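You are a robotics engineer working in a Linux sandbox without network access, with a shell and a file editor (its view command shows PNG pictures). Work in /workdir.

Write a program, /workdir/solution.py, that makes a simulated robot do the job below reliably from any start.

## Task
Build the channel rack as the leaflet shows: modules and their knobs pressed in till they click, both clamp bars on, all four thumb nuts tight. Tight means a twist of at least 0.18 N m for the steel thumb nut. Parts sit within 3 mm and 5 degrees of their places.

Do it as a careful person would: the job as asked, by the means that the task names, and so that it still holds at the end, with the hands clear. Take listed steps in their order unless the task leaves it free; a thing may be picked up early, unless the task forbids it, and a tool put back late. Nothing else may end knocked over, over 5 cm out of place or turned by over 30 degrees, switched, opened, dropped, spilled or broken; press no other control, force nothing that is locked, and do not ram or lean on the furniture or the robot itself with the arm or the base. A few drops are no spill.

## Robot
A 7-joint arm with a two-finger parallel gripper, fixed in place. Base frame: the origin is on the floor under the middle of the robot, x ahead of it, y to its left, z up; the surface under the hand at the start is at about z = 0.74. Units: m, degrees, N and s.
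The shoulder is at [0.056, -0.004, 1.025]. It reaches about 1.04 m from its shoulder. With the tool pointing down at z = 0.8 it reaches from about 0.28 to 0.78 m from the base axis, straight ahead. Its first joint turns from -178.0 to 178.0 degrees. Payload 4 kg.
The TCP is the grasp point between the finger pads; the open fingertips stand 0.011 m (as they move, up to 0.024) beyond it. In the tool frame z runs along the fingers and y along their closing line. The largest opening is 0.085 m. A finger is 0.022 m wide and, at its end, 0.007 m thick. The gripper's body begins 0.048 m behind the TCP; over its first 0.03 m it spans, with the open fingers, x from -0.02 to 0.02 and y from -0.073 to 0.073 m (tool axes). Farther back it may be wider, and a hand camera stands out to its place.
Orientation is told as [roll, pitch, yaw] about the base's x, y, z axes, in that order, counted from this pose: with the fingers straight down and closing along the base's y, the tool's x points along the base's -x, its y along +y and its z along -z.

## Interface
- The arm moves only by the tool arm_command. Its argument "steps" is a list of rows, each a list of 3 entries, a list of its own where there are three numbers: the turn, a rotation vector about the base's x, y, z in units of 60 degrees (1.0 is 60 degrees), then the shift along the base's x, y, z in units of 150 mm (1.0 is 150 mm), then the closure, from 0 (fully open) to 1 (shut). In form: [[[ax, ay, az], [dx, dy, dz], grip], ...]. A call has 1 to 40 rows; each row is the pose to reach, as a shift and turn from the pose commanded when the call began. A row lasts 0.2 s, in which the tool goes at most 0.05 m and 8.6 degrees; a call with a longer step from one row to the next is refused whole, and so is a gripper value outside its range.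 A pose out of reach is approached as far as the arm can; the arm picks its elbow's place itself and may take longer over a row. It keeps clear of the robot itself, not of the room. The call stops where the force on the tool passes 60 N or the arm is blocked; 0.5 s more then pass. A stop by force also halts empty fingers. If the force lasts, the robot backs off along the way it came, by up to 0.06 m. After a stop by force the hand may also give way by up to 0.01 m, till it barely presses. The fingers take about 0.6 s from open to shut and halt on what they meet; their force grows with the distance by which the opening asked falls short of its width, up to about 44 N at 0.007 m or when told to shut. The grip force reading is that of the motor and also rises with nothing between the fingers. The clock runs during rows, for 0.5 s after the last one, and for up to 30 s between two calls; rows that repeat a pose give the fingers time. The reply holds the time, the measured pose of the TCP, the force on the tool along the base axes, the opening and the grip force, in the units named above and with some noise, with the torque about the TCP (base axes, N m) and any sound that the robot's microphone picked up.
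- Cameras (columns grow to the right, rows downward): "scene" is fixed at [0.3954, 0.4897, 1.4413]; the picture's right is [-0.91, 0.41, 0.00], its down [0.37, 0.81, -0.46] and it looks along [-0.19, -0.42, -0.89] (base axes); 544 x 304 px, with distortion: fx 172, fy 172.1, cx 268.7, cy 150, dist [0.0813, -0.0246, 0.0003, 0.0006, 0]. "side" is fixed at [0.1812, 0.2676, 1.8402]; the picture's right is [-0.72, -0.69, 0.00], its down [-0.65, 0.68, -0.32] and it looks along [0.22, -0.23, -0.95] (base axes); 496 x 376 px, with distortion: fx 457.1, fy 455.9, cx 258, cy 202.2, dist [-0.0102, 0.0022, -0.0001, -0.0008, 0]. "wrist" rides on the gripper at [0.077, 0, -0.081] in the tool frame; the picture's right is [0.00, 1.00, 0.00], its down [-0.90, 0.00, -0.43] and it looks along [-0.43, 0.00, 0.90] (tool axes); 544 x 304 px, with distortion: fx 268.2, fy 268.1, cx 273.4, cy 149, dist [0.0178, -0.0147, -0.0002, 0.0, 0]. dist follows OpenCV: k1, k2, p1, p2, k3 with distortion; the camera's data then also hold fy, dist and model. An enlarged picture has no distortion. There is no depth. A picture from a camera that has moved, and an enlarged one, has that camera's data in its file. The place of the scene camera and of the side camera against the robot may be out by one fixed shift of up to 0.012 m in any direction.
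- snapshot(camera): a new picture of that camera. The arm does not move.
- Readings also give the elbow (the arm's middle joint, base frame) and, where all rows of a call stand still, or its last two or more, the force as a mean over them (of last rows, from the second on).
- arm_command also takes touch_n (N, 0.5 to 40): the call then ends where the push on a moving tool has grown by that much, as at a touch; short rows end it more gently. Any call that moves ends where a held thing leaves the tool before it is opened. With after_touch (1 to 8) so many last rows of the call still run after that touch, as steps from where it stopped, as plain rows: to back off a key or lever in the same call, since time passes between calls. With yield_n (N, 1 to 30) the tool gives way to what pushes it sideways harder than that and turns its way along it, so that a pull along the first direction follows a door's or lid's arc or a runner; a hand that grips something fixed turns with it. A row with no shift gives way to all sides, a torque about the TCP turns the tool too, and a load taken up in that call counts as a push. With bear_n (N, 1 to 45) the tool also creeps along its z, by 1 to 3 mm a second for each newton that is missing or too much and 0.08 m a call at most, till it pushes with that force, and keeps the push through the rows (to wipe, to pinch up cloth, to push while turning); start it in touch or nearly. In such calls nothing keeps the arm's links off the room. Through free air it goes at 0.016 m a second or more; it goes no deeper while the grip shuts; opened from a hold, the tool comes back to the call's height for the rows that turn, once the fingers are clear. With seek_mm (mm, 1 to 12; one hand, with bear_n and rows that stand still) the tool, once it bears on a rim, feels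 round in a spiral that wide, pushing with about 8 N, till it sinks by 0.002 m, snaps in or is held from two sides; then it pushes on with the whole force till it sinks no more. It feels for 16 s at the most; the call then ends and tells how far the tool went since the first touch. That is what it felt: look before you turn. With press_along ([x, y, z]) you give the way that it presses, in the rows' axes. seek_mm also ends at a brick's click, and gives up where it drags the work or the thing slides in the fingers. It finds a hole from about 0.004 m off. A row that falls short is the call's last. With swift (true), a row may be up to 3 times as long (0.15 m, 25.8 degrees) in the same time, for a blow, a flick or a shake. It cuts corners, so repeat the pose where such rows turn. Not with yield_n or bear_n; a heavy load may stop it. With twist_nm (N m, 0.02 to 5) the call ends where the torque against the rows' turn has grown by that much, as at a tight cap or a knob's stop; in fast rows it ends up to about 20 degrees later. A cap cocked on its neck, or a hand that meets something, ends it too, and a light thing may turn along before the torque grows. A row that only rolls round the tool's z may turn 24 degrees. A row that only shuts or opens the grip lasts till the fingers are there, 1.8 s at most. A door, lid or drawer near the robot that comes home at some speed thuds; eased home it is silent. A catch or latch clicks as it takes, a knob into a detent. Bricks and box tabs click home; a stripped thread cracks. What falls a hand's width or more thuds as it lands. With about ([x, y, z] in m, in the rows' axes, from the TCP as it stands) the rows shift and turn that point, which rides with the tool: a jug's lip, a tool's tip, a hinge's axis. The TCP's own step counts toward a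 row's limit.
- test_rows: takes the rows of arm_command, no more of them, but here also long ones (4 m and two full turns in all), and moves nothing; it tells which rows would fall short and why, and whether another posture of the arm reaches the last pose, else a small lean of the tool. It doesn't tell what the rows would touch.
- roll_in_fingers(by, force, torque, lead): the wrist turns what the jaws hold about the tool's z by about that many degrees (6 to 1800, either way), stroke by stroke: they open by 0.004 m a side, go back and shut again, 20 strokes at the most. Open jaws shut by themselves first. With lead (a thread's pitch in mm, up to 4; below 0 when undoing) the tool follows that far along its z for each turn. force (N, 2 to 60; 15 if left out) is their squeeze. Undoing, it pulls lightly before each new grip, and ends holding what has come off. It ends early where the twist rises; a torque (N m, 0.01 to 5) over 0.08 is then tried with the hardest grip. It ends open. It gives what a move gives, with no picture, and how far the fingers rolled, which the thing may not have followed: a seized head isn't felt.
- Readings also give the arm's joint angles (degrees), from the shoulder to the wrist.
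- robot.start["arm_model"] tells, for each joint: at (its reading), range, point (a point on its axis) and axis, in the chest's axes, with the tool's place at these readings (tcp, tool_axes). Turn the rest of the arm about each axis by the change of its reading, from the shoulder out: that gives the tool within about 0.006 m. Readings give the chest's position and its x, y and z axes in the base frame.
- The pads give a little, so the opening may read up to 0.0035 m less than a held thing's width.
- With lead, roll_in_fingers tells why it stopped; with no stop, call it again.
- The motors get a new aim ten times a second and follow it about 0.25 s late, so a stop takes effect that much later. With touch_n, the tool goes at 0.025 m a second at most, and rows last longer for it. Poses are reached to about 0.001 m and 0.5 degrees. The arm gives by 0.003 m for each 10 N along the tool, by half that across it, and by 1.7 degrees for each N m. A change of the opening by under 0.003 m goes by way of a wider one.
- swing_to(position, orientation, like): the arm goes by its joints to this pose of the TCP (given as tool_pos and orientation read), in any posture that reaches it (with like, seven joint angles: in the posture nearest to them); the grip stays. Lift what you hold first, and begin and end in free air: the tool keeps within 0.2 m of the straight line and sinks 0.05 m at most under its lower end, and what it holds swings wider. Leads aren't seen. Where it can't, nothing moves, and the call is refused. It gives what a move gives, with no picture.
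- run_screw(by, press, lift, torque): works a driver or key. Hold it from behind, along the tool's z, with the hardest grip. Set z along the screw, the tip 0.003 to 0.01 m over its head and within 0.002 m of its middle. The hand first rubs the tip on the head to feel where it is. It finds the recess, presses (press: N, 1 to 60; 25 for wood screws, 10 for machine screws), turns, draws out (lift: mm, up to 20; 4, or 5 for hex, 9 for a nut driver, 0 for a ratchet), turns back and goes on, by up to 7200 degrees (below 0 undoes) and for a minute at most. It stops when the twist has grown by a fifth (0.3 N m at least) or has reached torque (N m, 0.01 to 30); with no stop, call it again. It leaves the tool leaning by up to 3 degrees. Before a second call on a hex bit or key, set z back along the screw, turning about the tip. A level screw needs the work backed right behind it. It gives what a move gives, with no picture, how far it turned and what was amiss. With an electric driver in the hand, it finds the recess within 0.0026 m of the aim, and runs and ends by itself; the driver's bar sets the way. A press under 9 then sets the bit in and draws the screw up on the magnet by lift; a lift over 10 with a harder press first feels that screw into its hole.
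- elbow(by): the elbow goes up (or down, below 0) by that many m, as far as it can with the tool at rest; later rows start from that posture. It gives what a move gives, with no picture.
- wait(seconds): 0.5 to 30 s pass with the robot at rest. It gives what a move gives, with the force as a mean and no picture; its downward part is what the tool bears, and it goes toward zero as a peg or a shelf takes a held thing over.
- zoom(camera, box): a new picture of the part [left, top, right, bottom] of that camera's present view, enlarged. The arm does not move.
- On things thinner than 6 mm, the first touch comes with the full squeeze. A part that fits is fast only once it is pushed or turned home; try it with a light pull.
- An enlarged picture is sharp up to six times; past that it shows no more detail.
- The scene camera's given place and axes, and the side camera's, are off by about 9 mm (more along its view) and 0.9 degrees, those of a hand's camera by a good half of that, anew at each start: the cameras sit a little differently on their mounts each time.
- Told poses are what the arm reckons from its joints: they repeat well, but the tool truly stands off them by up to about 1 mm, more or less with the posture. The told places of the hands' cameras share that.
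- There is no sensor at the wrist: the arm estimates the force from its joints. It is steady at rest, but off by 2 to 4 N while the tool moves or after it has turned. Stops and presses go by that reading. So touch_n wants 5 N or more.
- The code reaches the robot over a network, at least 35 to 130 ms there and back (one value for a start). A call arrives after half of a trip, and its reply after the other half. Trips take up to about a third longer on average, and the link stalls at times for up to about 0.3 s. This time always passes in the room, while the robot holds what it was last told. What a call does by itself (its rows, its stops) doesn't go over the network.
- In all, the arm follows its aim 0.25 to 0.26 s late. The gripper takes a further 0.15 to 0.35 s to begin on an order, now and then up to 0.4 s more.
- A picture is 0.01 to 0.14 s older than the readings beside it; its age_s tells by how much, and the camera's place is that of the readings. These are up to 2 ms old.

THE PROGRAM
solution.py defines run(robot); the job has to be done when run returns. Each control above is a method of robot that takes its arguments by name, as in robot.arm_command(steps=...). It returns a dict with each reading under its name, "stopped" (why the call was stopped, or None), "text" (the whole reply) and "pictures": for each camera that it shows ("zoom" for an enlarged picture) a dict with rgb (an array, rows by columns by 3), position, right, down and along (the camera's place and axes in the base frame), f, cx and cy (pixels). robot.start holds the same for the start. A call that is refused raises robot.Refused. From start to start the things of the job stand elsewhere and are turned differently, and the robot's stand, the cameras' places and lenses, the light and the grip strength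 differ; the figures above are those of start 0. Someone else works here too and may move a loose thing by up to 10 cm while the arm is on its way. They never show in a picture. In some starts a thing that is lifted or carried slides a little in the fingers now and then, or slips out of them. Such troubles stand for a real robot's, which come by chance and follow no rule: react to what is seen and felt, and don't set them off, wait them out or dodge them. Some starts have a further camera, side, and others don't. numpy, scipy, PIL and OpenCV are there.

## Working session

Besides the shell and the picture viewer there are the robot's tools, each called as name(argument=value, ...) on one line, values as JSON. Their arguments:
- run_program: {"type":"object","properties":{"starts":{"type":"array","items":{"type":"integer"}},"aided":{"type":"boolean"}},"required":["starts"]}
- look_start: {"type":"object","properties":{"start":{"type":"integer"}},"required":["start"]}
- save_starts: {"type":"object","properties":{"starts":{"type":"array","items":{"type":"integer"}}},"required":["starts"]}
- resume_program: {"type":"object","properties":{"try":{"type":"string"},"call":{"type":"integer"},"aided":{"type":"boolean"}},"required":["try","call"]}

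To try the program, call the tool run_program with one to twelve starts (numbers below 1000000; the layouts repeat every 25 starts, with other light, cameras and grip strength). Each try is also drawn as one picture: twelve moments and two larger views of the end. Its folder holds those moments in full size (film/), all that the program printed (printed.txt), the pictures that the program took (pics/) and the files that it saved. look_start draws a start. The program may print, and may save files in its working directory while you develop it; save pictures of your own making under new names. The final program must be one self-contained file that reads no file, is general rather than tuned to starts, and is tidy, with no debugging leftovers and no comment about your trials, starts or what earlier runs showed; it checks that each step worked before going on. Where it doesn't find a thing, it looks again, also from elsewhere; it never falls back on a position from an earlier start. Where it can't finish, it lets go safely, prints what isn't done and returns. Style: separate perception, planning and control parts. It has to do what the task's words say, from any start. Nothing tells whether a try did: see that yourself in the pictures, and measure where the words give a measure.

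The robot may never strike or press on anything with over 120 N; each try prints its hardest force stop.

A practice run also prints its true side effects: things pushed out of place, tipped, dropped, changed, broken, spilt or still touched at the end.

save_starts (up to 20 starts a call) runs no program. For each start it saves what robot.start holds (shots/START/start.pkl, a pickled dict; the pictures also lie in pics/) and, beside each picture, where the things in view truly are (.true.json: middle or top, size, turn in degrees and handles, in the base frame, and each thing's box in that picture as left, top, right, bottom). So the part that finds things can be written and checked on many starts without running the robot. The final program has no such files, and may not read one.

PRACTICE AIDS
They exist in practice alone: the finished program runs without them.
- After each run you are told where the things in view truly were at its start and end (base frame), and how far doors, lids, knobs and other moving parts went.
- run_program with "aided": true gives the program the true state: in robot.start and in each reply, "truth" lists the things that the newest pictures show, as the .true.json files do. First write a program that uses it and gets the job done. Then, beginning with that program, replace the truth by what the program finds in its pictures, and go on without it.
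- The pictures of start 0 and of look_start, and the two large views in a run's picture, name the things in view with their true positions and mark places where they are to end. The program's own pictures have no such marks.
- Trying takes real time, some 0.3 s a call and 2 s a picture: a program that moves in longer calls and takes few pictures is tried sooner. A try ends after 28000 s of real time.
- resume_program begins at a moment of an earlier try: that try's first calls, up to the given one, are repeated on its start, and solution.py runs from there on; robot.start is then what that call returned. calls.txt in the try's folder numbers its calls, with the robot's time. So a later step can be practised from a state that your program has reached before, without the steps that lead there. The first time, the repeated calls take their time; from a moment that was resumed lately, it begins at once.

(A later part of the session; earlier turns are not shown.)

View /workdir/view/side.png

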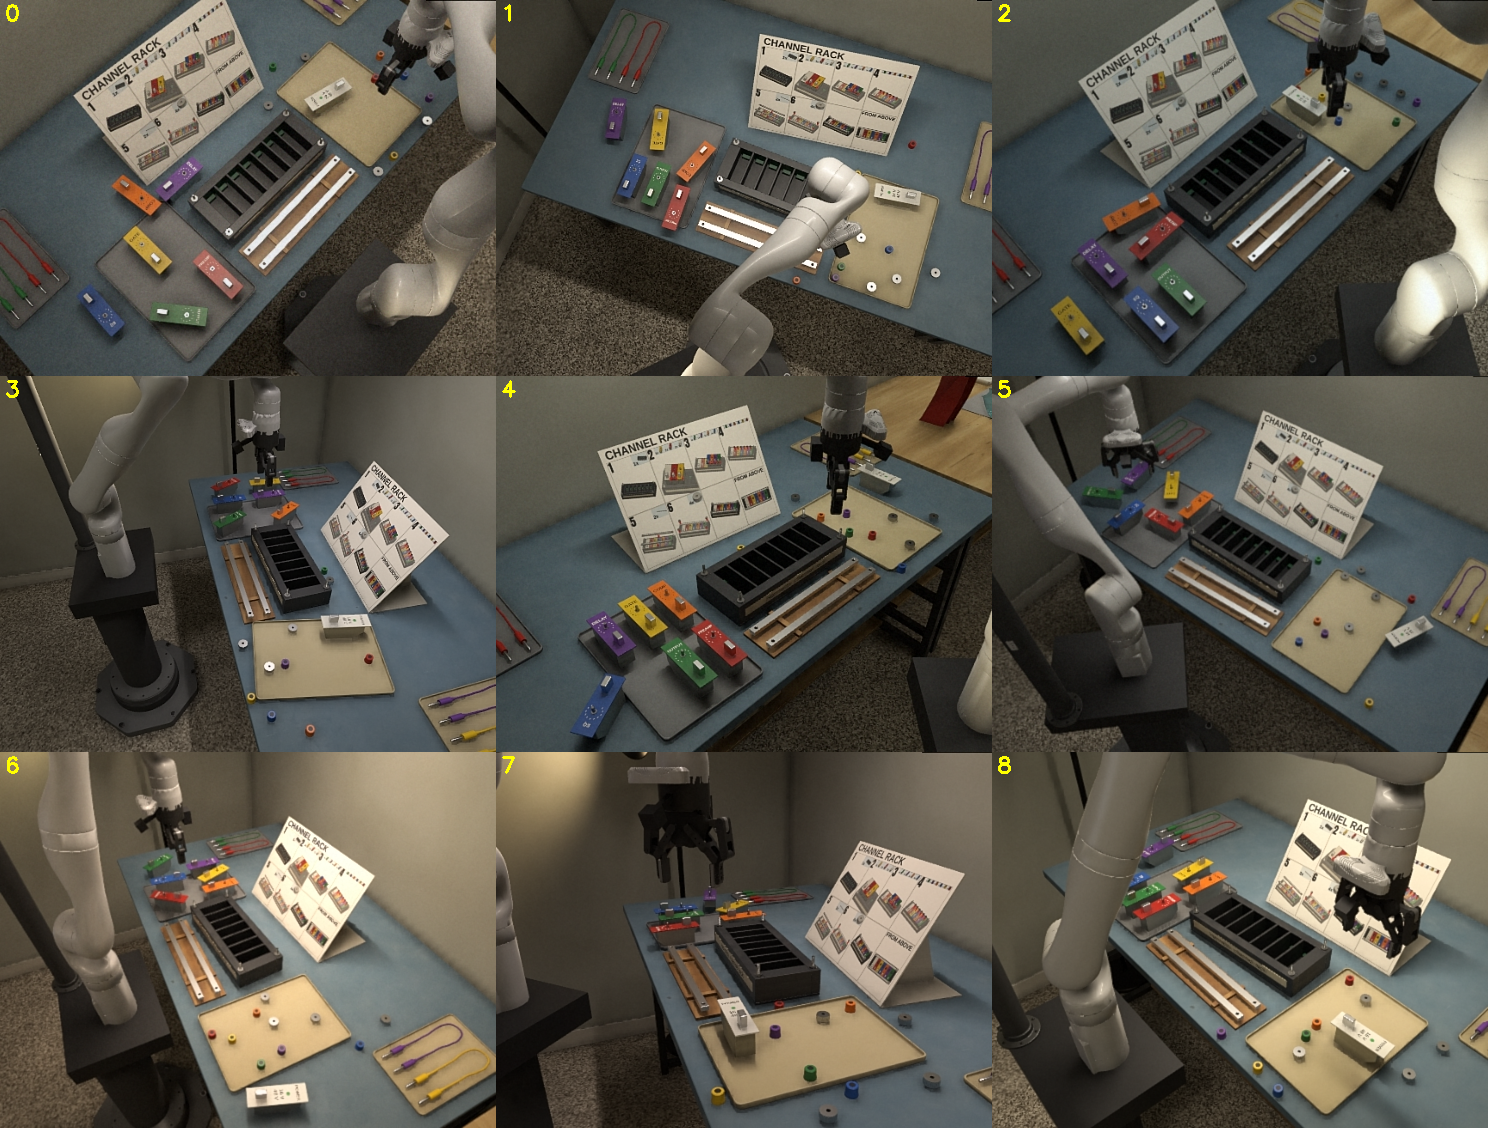

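View /workdir/view/scene.png

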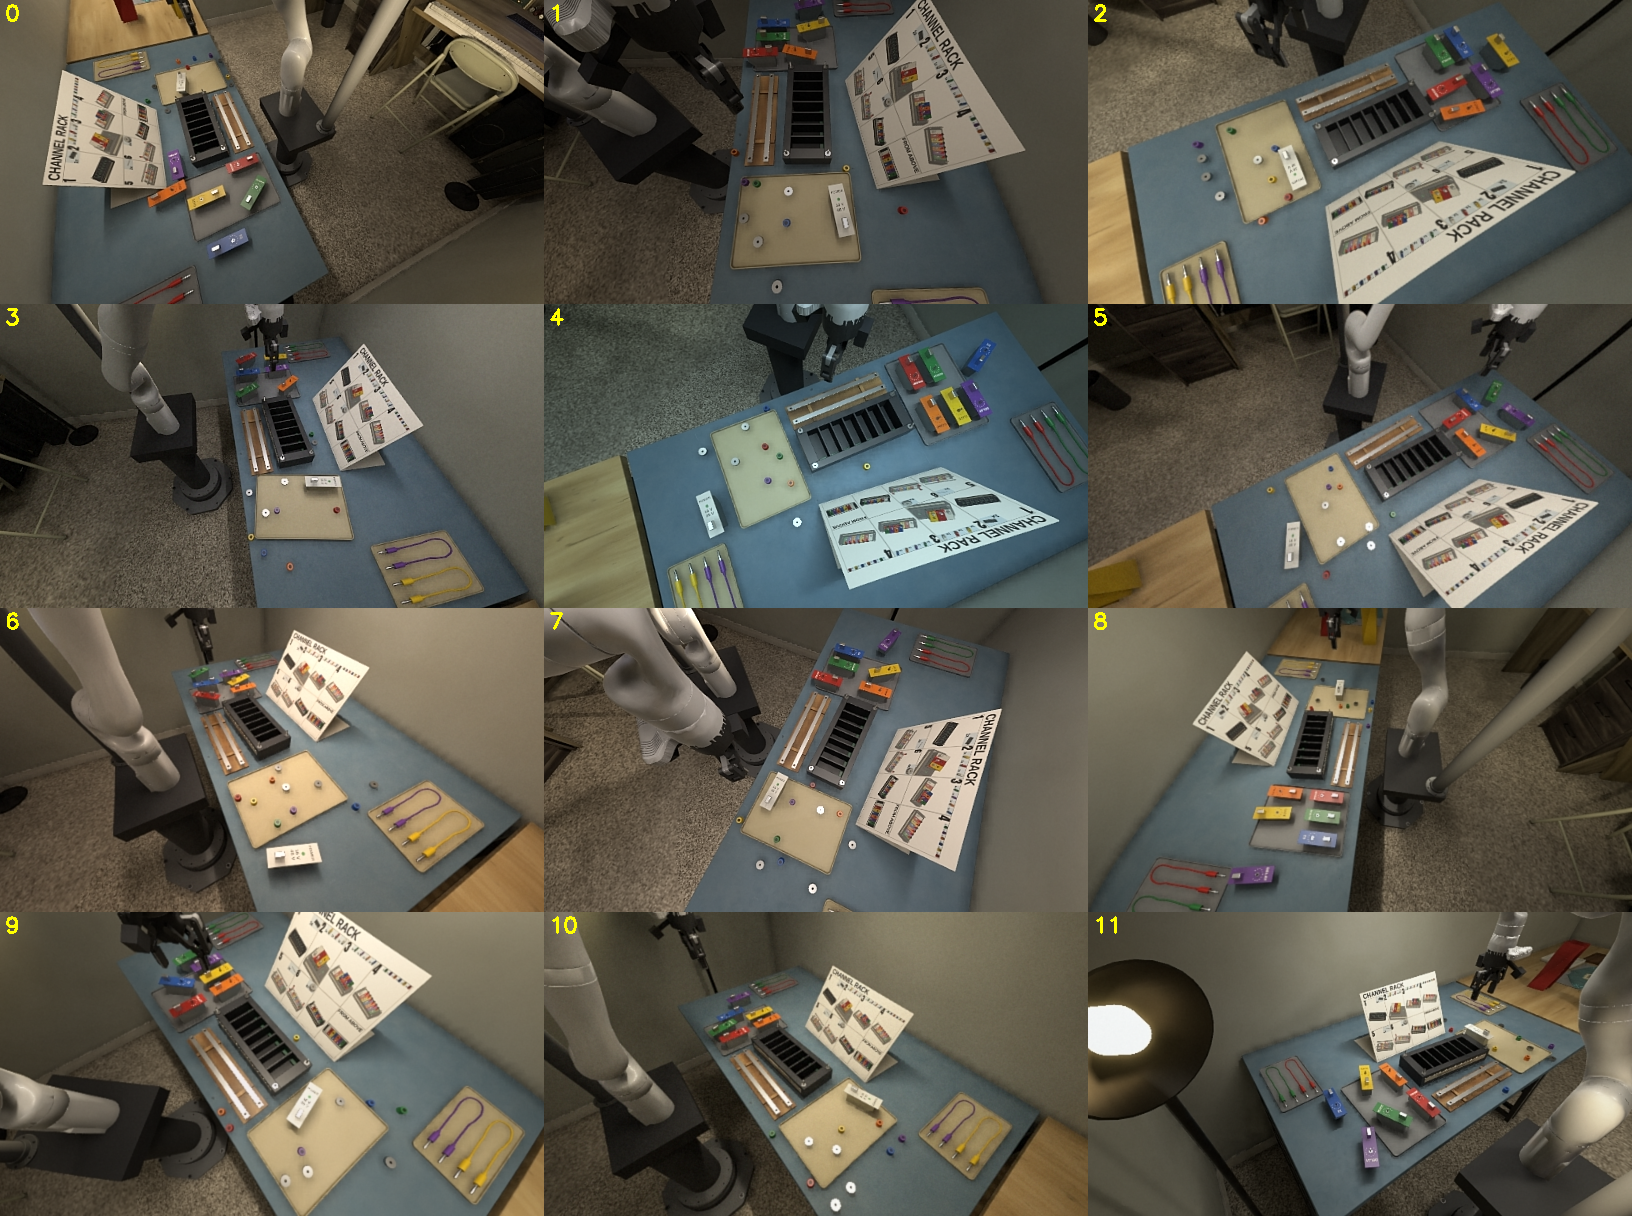

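View /workdir/view/wrist.png

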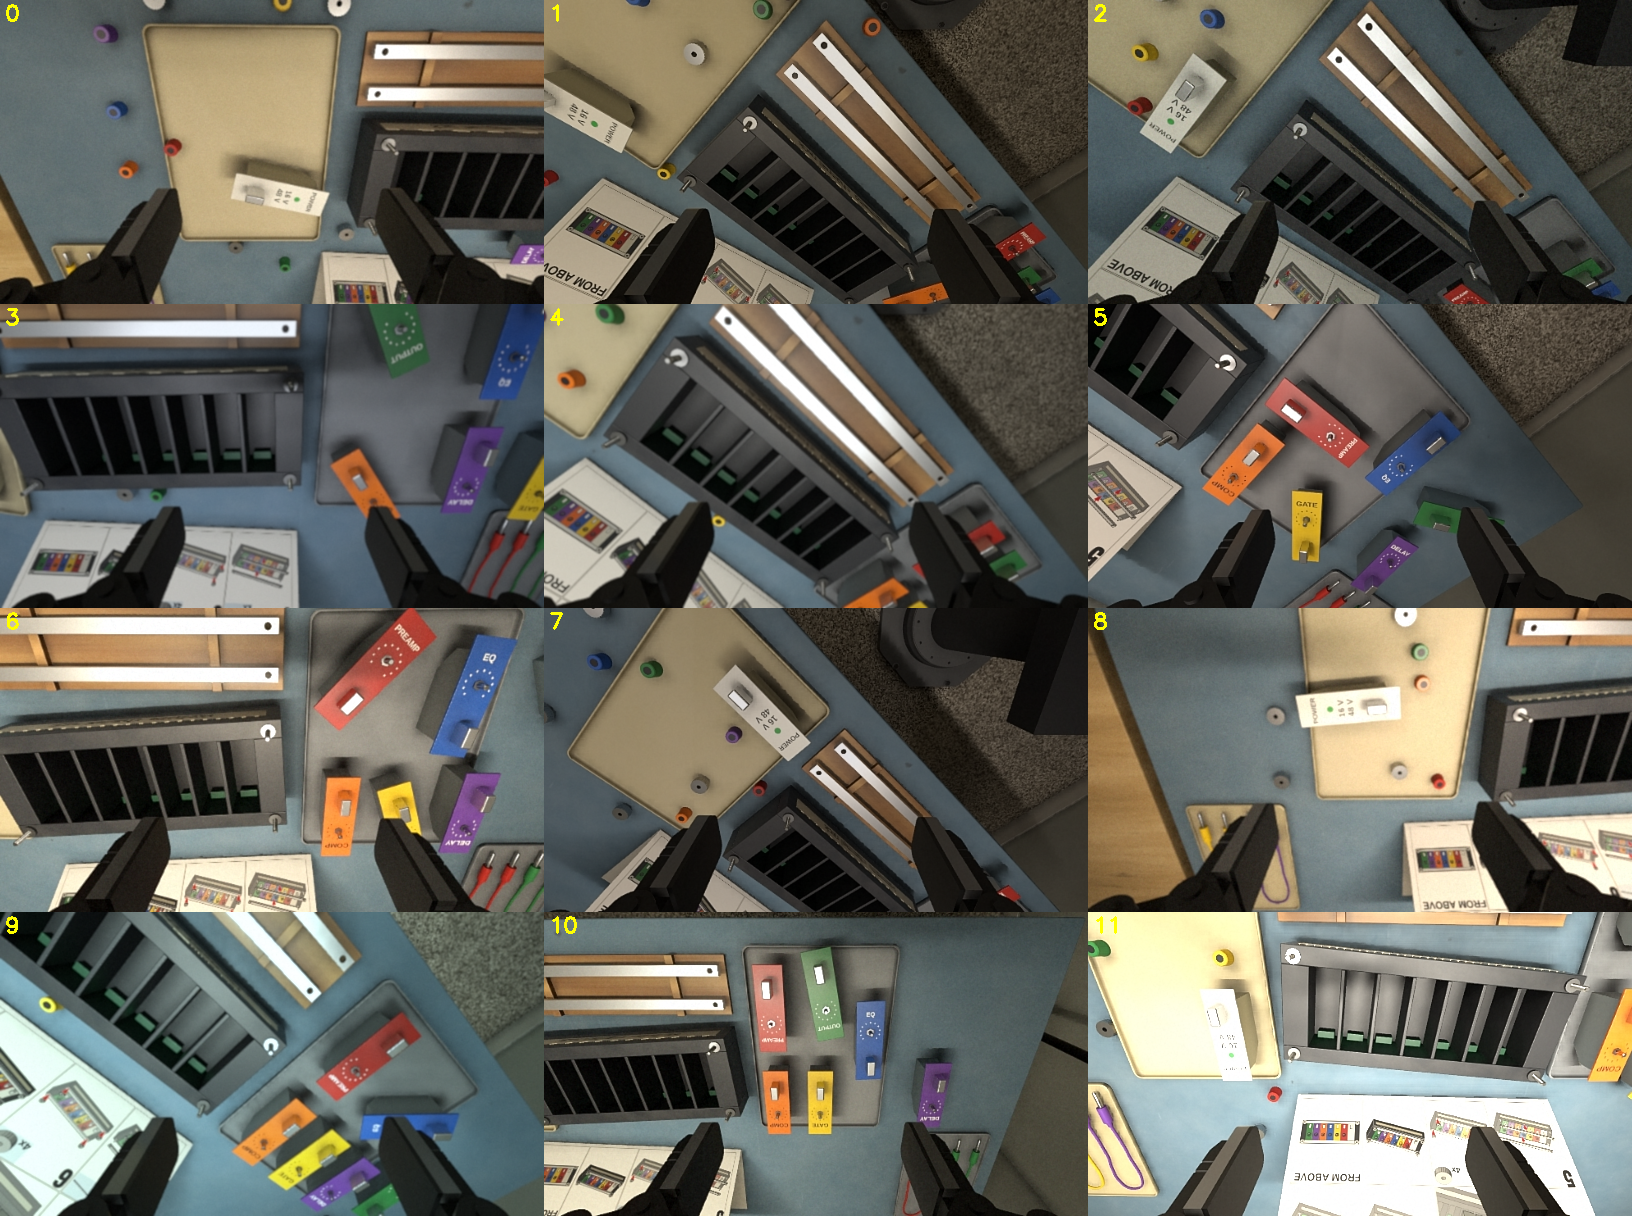

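```bash
cd /workdir && cat > tools/lib0.py <<'E'
import numpy as np, cv2, pickle, time
from scipy.spatial.transform import Rotation as Rot
R0=np.diag([-1.,1.,-1.])
def ori_to_R(o): return Rot.from_euler('xyz',o,degrees=True).as_matrix()@R0
def Rz(d): return Rot.from_euler('z',d,degrees=True).as_matrix()
def tool_R(yaw,pitch=0,roll=0): return Rot.from_euler('xyz',[roll,pitch,yaw],degrees=True).as_matrix()@R0
class Arm:
    def __init__(s,robot):
        s.r=robot; s.last=robot.start
        s.p=np.array(robot.start['tool_pos'],float); s.R=ori_to_R(robot.start['orientation']); s.g=0.0; s.n=0
    def rows(s,p,R,g,step=0.045,ang=8.0,hold=0):
        d=np.array(p)-s.p; rv=Rot.from_matrix(R@s.R.T).as_rotvec(degrees=True)
        n=int(max(1,np.ceil(np.linalg.norm(d)/step),np.ceil(np.linalg.norm(rv)/ang)))
        rows=[[list(rv*k/n/60),list(d*k/n/0.15),g] for k in range(1,n+1)]
        return rows+[rows[-1]]*hold
    def move(s,p=None,R=None,g=None,step=0.045,ang=8.0,hold=0,**kw):
        p=s.p if p is None else np.array(p,float); R=s.R if R is None else R; g=s.g if g is None else g
        r=s.r.arm_command(steps=s.rows(p,R,g,step,ang,hold),**kw)
        s.last=r; s.g=g
        if r['stopped'] or kw: s.p=np.array(r['tool_pos']); s.R=ori_to_R(r['orientation'])
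        else: s.p=p; s.R=R
        return r
    def show(s,tag=''):
        r=s.last
        print(tag,'|',r['text'].replace('\n','; '))
    def save(s,pic,name):
        pickle.dump(pic,open(name+'.pkl','wb')); cv2.imwrite(name+'.png',pic['rgb'][:,:,::-1])
    def snap(s,name,cam='wrist'):
        r=s.r.snapshot(camera=cam); s.save(r['pictures'][cam],name); return r
    def zoom(s,name,box,cam='wrist'):
        r=s.r.zoom(camera=cam,box=list(box)); s.save(r['pictures']['zoom'],name); return r
E
cat > exp1.py <<'E'
def run(robot):
    a=Arm(robot)
    print(robot.start.get('truth'))
    r=a.move([0.52,-0.04,1.05],tool_R(0,-25)); a.show(); print(r.keys(), r['pictures'].keys())
    r=a.snap('l0'); print(r['text'])
    k=0
    for y in (0,100,200):
        for x in (0,135,270,405):
            pass
    r=a.zoom('z0',[0,0,272,152]); print(r['text']); print({k:(v if k!='rgb' else v.shape) for k,v in r['pictures']['zoom'].items()})
    r=a.zoom('z1',[272,0,544,152])
    r=a.zoom('z2',[0,152,272,304])
    r=a.zoom('z3',[272,152,544,304])
    r=a.zoom('s0',[70,0,270,190],'side'); print({k:(v if k!='rgb' else v.shape) for k,v in r['pictures']['zoom'].items()})
E
cat tools/lib0.py exp1.py > solution.py
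```

```text
(no output)
```

run_program(starts=[0], aided=true)

```text
start 0: the program ran to its end; ended at 4 s after 7 calls; force stops 0; side effects: none; picture: runs/004_start0/film.png
truly, at the start (base frame, m): rack case middle [0.483, -0.044, 0.785], turned -91.0 degrees; clamp bar middle [0.319, -0.05, 0.761], turned -90.0 degrees; clamp bar middle [0.369, -0.05, 0.761], turned -90.0 degrees; white power module middle [0.501, -0.333, 0.781], turned -14.0 degrees; red preamp module middle [0.378, 0.207, 0.781], turned -90.0 degrees; yellow gate module middle [0.54, 0.28, 0.781], turned -90.0 degrees; blue equaliser module middle [0.516, 0.449, 0.777], turned 88.0 degrees; orange compressor module middle [0.662, 0.207, 0.78], turned 96.0 degrees; purple delay module middle [0.617, 0.103, 0.777], turned 179.0 degrees; green output module middle [0.378, 0.332, 0.781], turned 127.0 degrees; red knob middle [0.45, -0.484, 0.753], turned -99.0 degrees; yellow knob middle [0.267, -0.332, 0.749], turned 17.0 degrees; blue knob middle [0.397, -0.551, 0.749], turned 27.0 degrees; orange knob middle [0.488, -0.556, 0.749], turned 32.0 degrees; purple knob middle [0.303, -0.541, 0.749], turned -107.0 degrees; green knob middle [0.686, -0.319, 0.749], turned -1.0 degrees
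truly, at the end (base frame, m): rack case middle [0.483, -0.044, 0.785], turned -91.0 degrees; clamp bar middle [0.319, -0.05, 0.761], turned -90.0 degrees; clamp bar middle [0.369, -0.05, 0.761], turned -90.0 degrees; white power module middle [0.501, -0.333, 0.781], turned -14.0 degrees; red preamp module middle [0.378, 0.207, 0.781], turned -90.0 degrees; yellow gate module middle [0.54, 0.28, 0.781], turned -90.0 degrees; blue equaliser module middle [0.516, 0.449, 0.777], turned 88.0 degrees; orange compressor module middle [0.662, 0.207, 0.78], turned 96.0 degrees; purple delay module middle [0.617, 0.103, 0.777], turned 179.0 degrees; green output module middle [0.378, 0.332, 0.781], turned 127.0 degrees; red knob middle [0.45, -0.484, 0.753], turned -99.0 degrees; yellow knob middle [0.267, -0.332, 0.749], turned 17.0 degrees; blue knob middle [0.397, -0.551, 0.749], turned 27.0 degrees; orange knob middle [0.488, -0.556, 0.749], turned 32.0 degrees; purple knob middle [0.303, -0.541, 0.749], turned -107.0 degrees; green knob middle [0.686, -0.319, 0.749], turned -1.0 degrees
07, 0.78], 'size': [0.041, 0.128, 0.075], 'yaw': 96.0, 'tilt': 7, 'foot_top_z': [0.739, 0.82]}, {'name': 'purple delay module', 'centre': [0.617, 0.103, 0.777], 'size': [0.041, 0.128, 0.075], 'yaw': 179.0, 'tilt': 0, 'foot_top_z': [0.74, 0.815]}, {'name': 'green output module', 'centre': [0.378, 0.332, 0.781], 'size': [0.041, 0.128, 0.075], 'yaw': 127.0, 'tilt': 0, 'foot_top_z': [0.744, 0.819]}, {'name': 'red knob', 'centre': [0.45, -0.484, 0.753], 'size': [0.02, 0.02, 0.018], 'yaw': -99.0, 'tilt': 0, 'foot_top_z': [0.744, 0.762]}, {'name': 'yellow knob', 'centre': [0.267, -0.332, 0.749], 'size': [0.02, 0.02, 0.018], 'yaw': 17.0, 'tilt': 0, 'foot_top_z': [0.74, 0.758]}, {'name': 'blue knob',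 'centre': [0.397, -0.551, 0.749], 'size': [0.02, 0.02, 0.018], 'yaw': 27.0, 'tilt': 0, 'foot_top_z': [0.74, 0.758]}, {'name': 'orange knob', 'centre': [0.488, -0.556, 0.749], 'size': [0.02, 0.02, 0.018], 'yaw': 32.0, 'tilt': 0, 'foot_top_z': [0.74, 0.758]}, {'name': 'purple knob', 'centre': [0.303, -0.541, 0.749], 'size': [0.02, 0.02, 0.018], 'yaw': -107.0, 'tilt': 0, 'foot_top_z': [0.74, 0.758]}, {'name': 'green knob', 'centre': [0.686, -0.319, 0.749], 'size': [0.02, 0.02, 0.018], 'yaw': -1.0, 'tilt': 0, 'foot_top_z': [0.74, 0.758]}]
 | t: 3.0; tool_pos: [0.52, -0.0414, 1.0498]; orientation: [0.1, -25.1, -0.2]; wrist_force: [-0.7, 1.1, 1.0]; moment: [-0.01, -0.06, 0.12]; gripper_width: 0.0853; grasp_force: 0.2; joint angles: [-18.2, 5.6, -11.9, 105.7, -2.4, 43.8, -172.2]; elbow: [0.0962, -0.018, 1.4439]; joints allow a turn about the tool's z of: [0.0, -360.0]; chest position: [0.0001, 0.0, 1.0249]; chest axes: [[1.0, 0.0, 0.0], [0.0, 1.0, 0.0], [0.0, 0.0, 1.0]]
dict_keys(['stopped', 'text', 't', 'tool_pos', 'orientation', 'wrist_force', 'moment', 'gripper_width', 'grasp_force', 'joint angles', 'elbow', "joints allow a turn about the tool's z of", 'chest position', 'chest axes', 'truth', 'pictures']) dict_keys([])
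taken
1.99 times; it has an f, cx and cy of its own
{'position': array([ 0.4152, -0.0404,  1.0908]), 'right': array([0.0043, 1.    , 0.0014]), 'down': array([ 0.6345, -0.0038,  0.7729]), 'along': array([ 0.7729, -0.0024, -0.6345]), 'f': 534.9, 'cx': 546.7, 'cy': 299.4, 'age_s': 0.021, 'rgb': (307, 544, 3)}
{'position': array([0.1812, 0.2676, 1.8402]), 'right': array([-0.7232, -0.6907,  0.    ]), 'down': array([-0.654 ,  0.6847, -0.3218]), 'along': array([ 0.2223, -0.2327, -0.9468]), 'f': 897.7, 'cx': 421.0, 'cy': 399.1, 'age_s': 0.029, 'rgb': (375, 496, 3)}
```

```bash
cd /workdir && ls -R runs/004_start0 | head -60; cat runs/004_start0/calls.txt; python3 -c "
import cv2,numpy as np
d='runs/004_start0/'
i=[cv2.imread(d+f'z{k}.png') for k in range(4)]
cv2.imwrite('view/a.png',np.vstack([np.hstack(i[:2]),np.hstack(i[2:])]))"
```

```text
runs/004_start0:
calls.txt
film
film.png
l0.pkl
l0.png
pics
printed.txt
s0.pkl
s0.png
solution.py
z0.pkl
z0.png
z1.pkl
z1.png
z2.pkl
z2.png
z3.pkl
z3.png

runs/004_start0/film:
00_0s.png
01_0s.png
02_0s.png
03_0s.png
04_0s.png
05_0s.png
06_4s.png
07_4s.png
08_4s.png
09_4s.png
10_4s.png
11_4s.png

runs/004_start0/pics:
000_scene.json
000_scene.png
000_side.json
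000_side.png
000_wrist.json
000_wrist.png
002_wrist.json
002_wrist.png
003_zoom.json
003_zoom.png
004_zoom.json
004_zoom.png
005_zoom.json
005_zoom.png
006_zoom.json
006_zoom.png
007_zoom.json
007_zoom.png
1 3.0 s arm_command
2 3.2 s snapshot
3 3.3 s zoom
4 3.5 s zoom
5 3.6 s zoom
6 3.8 s zoom
7 4.0 s zoom
```

View /workdir/view/a.png

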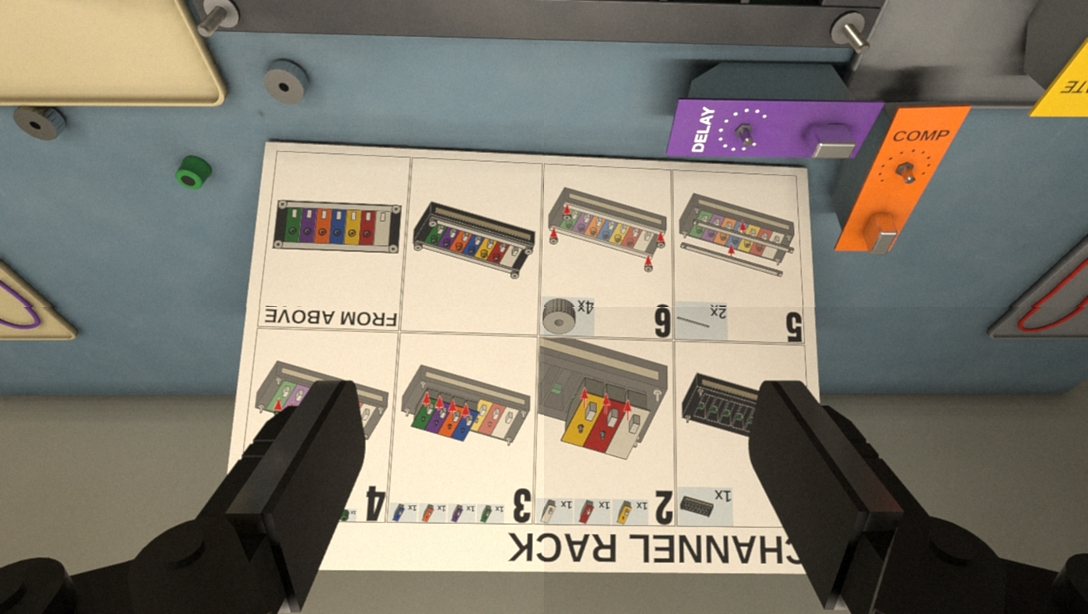

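View /workdir/runs/004_start0/film.png

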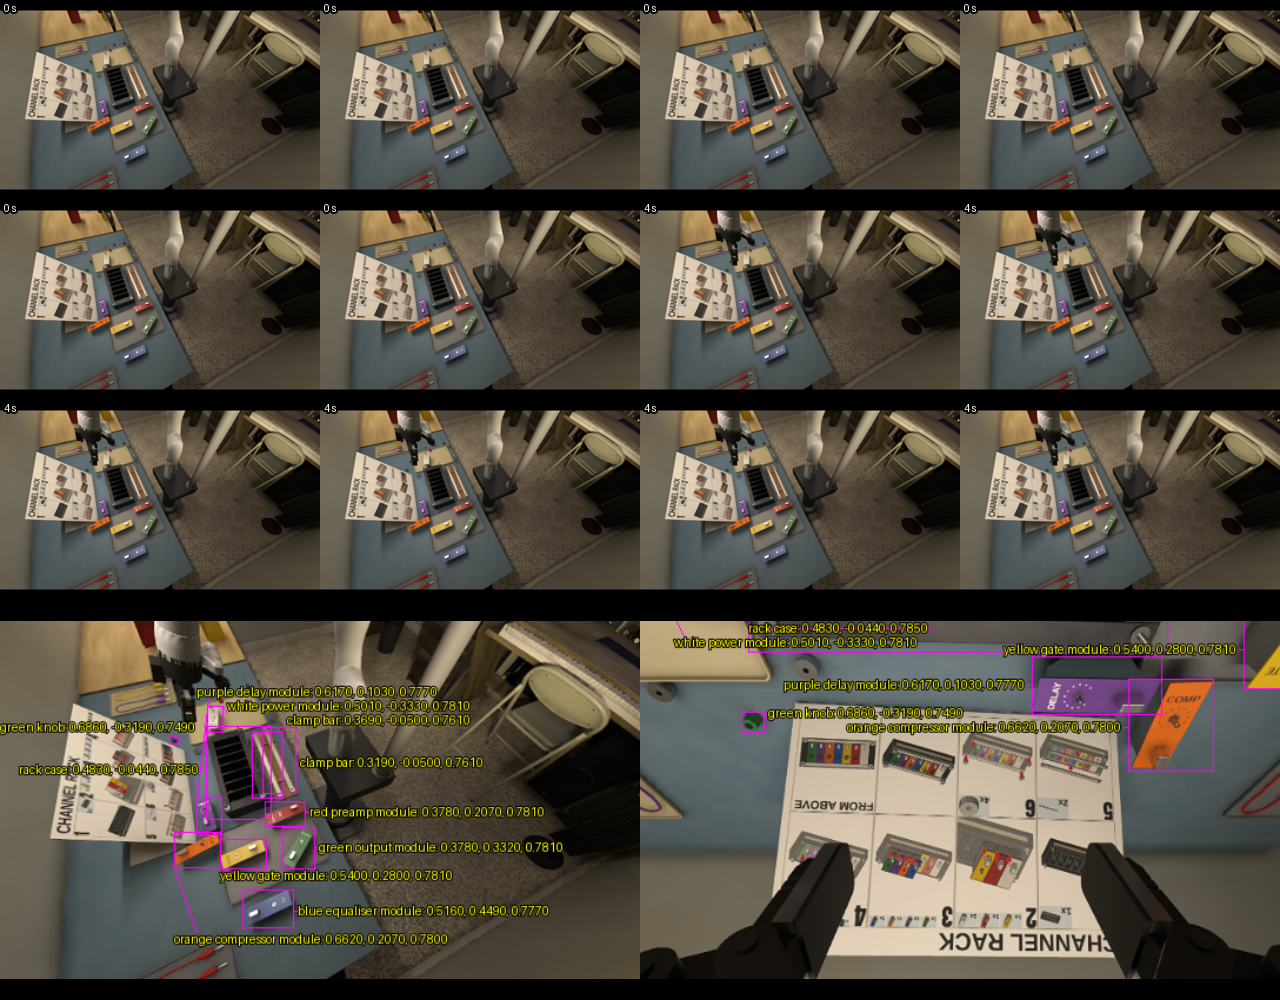

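```bash
cd /workdir && cat >> tools/lib0.py <<'E'
def project(pic,P):
    d=np.asarray(P,float)-pic['position']
    z=d@pic['along']
    return np.stack([pic['cx']+pic['f']*(d@pic['right'])/z, pic['cy']+pic['f']*(d@pic['down'])/z],-1)
def wcam(a):
    R=ori_to_R(a.last['orientation']); p=np.array(a.last['tool_pos'])
    return dict(position=p+R@[0.077,0,-0.081],right=R@[0,1,0],down=R@[-.9025,0,-.4307],along=R@[-.4307,0,.9025],f=268.2,cx=273.4,cy=149.)
def zoom_at(a,name,P,k=6):
    u,v=project(wcam(a),P); w,h=272/k,152/k
    u=np.clip(u,w,544-w); v=np.clip(v,h,304-h)
    return a.zoom(name,[int(u-w),int(v-h),int(u+w),int(v+h)])
E
cat > exp1.py <<'E'
def run(robot):
    a=Arm(robot)
    r=a.move([0.52,-0.04,1.05],tool_R(0,-25))
    r=a.zoom('p7',[120,75,275,165])
    r=a.zoom('p5',[260,80,415,170])
    r=a.move([0.56,-0.04,1.14],tool_R(0,-35))
    r=a.snap('l1')
    r=a.zoom('p3',[110,100,290,200])
    r=a.zoom('p1',[260,100,440,200])
    # rack from above
    a.move([0.56,-0.044,1.0],tool_R(0,25)); a.snap('r0')
    zoom_at(a,'r1',[0.483,-0.16,0.80],2.5); zoom_at(a,'r2',[0.483,0.08,0.80],2.5)
    a.move([0.483,-0.044,0.93],tool_R(0,0)); a.snap('r3')
    zoom_at(a,'r4',[0.483,-0.0,0.78],3); zoom_at(a,'r5',[0.425,0.12,0.81],5); zoom_at(a,'r6',[0.54,0.12,0.81],5)
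    a.move([0.38,-0.044,0.90],tool_R(0,0)); a.snap('b0')
    zoom_at(a,'b1',[0.345,0.11,0.76],3);zoom_at(a,'b2',[0.345,-0.05,0.76],3)
    a.move([0.40,0.207,0.92],tool_R(0,0)); a.snap('m0'); zoom_at(a,'m1',[0.378,0.207,0.80],2);
    a.move([0.42,0.207,0.92],tool_R(60,0)); a.snap('m2'); zoom_at(a,'m3',[0.378,0.207,0.80],2);
    a.move([0.54,0.14,0.93],tool_R(90,-25)); a.snap('m4'); zoom_at(a,'m5',[0.54,0.28,0.78],2);
    a.move([0.48,0.0,0.97],tool_R(0,0))
    a.move([0.32,-0.30,0.95],tool_R(0,0))
    a.move([0.30,-0.30,0.84],tool_R(0,0)); a.snap('k0'); zoom_at(a,'k1',[0.267,-0.332,0.75],6); zoom_at(a,'k2',[0.267,-0.265,0.75],5)
E
cat tools/lib0.py exp1.py > solution.py
cat > tools/grid.py <<'E'
import sys,cv2,numpy as np
# grid.py out dir cols names... (suffix ^ rotates by 180)
out,d,cols=sys.argv[1],sys.argv[2],int(sys.argv[3])
ims=[]
for n in sys.argv[4:]:
    rot=n.endswith('^'); n=n.rstrip('^')
    im=cv2.imread(f'{d}/{n}.png')
    if im is None: print('missing',n); continue
    if rot: im=im[::-1,::-1].copy()
    cv2.putText(im,n.split('/')[-1],(3,14),0,0.5,(0,255,255),1); ims.append(im)
H=max(i.shape[0] for i in ims);W=max(i.shape[1] for i in ims)
ims=[cv2.copyMakeBorder(i,0,H-i.shape[0],0,W-i.shape[1],0) for i in ims]
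while len(ims)%cols: ims.append(ims[0]*0)
cv2.imwrite(out,np.vstack([np.hstack(ims[i:i+cols]) for i in range(0,len(ims),cols)]))
E
```

```text
(no output)
```

run_program(starts=[0])

```text
start 0: the program ran to its end; ended at 29 s after 35 calls; force stops 0; side effects: none; picture: runs/005_start0/film.png
truly, at the start (base frame, m): rack case middle [0.483, -0.044, 0.785], turned -91.0 degrees; clamp bar middle [0.319, -0.05, 0.761], turned -90.0 degrees; clamp bar middle [0.369, -0.05, 0.761], turned -90.0 degrees; white power module middle [0.501, -0.333, 0.781], turned -14.0 degrees; red preamp module middle [0.378, 0.207, 0.781], turned -90.0 degrees; yellow gate module middle [0.54, 0.28, 0.781], turned -90.0 degrees; blue equaliser module middle [0.516, 0.449, 0.777], turned 88.0 degrees; orange compressor module middle [0.662, 0.207, 0.78], turned 96.0 degrees; purple delay module middle [0.617, 0.103, 0.777], turned 179.0 degrees; green output module middle [0.378, 0.332, 0.781], turned 127.0 degrees; red knob middle [0.45, -0.484, 0.753], turned -99.0 degrees; yellow knob middle [0.267, -0.332, 0.749], turned 17.0 degrees; blue knob middle [0.397, -0.551, 0.749], turned 27.0 degrees; orange knob middle [0.488, -0.556, 0.749], turned 32.0 degrees; purple knob middle [0.303, -0.541, 0.749], turned -107.0 degrees; green knob middle [0.686, -0.319, 0.749], turned -1.0 degrees
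truly, at the end (base frame, m): rack case middle [0.483, -0.044, 0.785], turned -91.0 degrees; clamp bar middle [0.319, -0.05, 0.761], turned -90.0 degrees; clamp bar middle [0.369, -0.05, 0.761], turned -90.0 degrees; white power module middle [0.501, -0.333, 0.781], turned -14.0 degrees; red preamp module middle [0.378, 0.207, 0.781], turned -90.0 degrees; yellow gate module middle [0.54, 0.28, 0.781], turned -90.0 degrees; blue equaliser module middle [0.516, 0.449, 0.777], turned 88.0 degrees; orange compressor module middle [0.662, 0.207, 0.78], turned 96.0 degrees; purple delay module middle [0.617, 0.103, 0.777], turned 179.0 degrees; green output module middle [0.378, 0.332, 0.781], turned 127.0 degrees; red knob middle [0.45, -0.484, 0.753], turned -99.0 degrees; yellow knob middle [0.267, -0.332, 0.749], turned 17.0 degrees; blue knob middle [0.397, -0.551, 0.749], turned 27.0 degrees; orange knob middle [0.488, -0.556, 0.749], turned 32.0 degrees; purple knob middle [0.303, -0.541, 0.749], turned -107.0 degrees; green knob middle [0.686, -0.319, 0.749], turned -1.0 degrees
```

```bash
cd /workdir && python3 tools/grid.py view/a.png runs/005_start0 2 p1^ p3^ p5^ p7^; python3 tools/grid.py view/b.png runs/005_start0 3 r0 r1 r2 r3 r4 r5 r6 b0 b1 b2 k0 k1;  python3 tools/grid.py view/c.png runs/005_start0 3 m0 m1 m2 m3 m5 k2
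```

```text
(no output)
```

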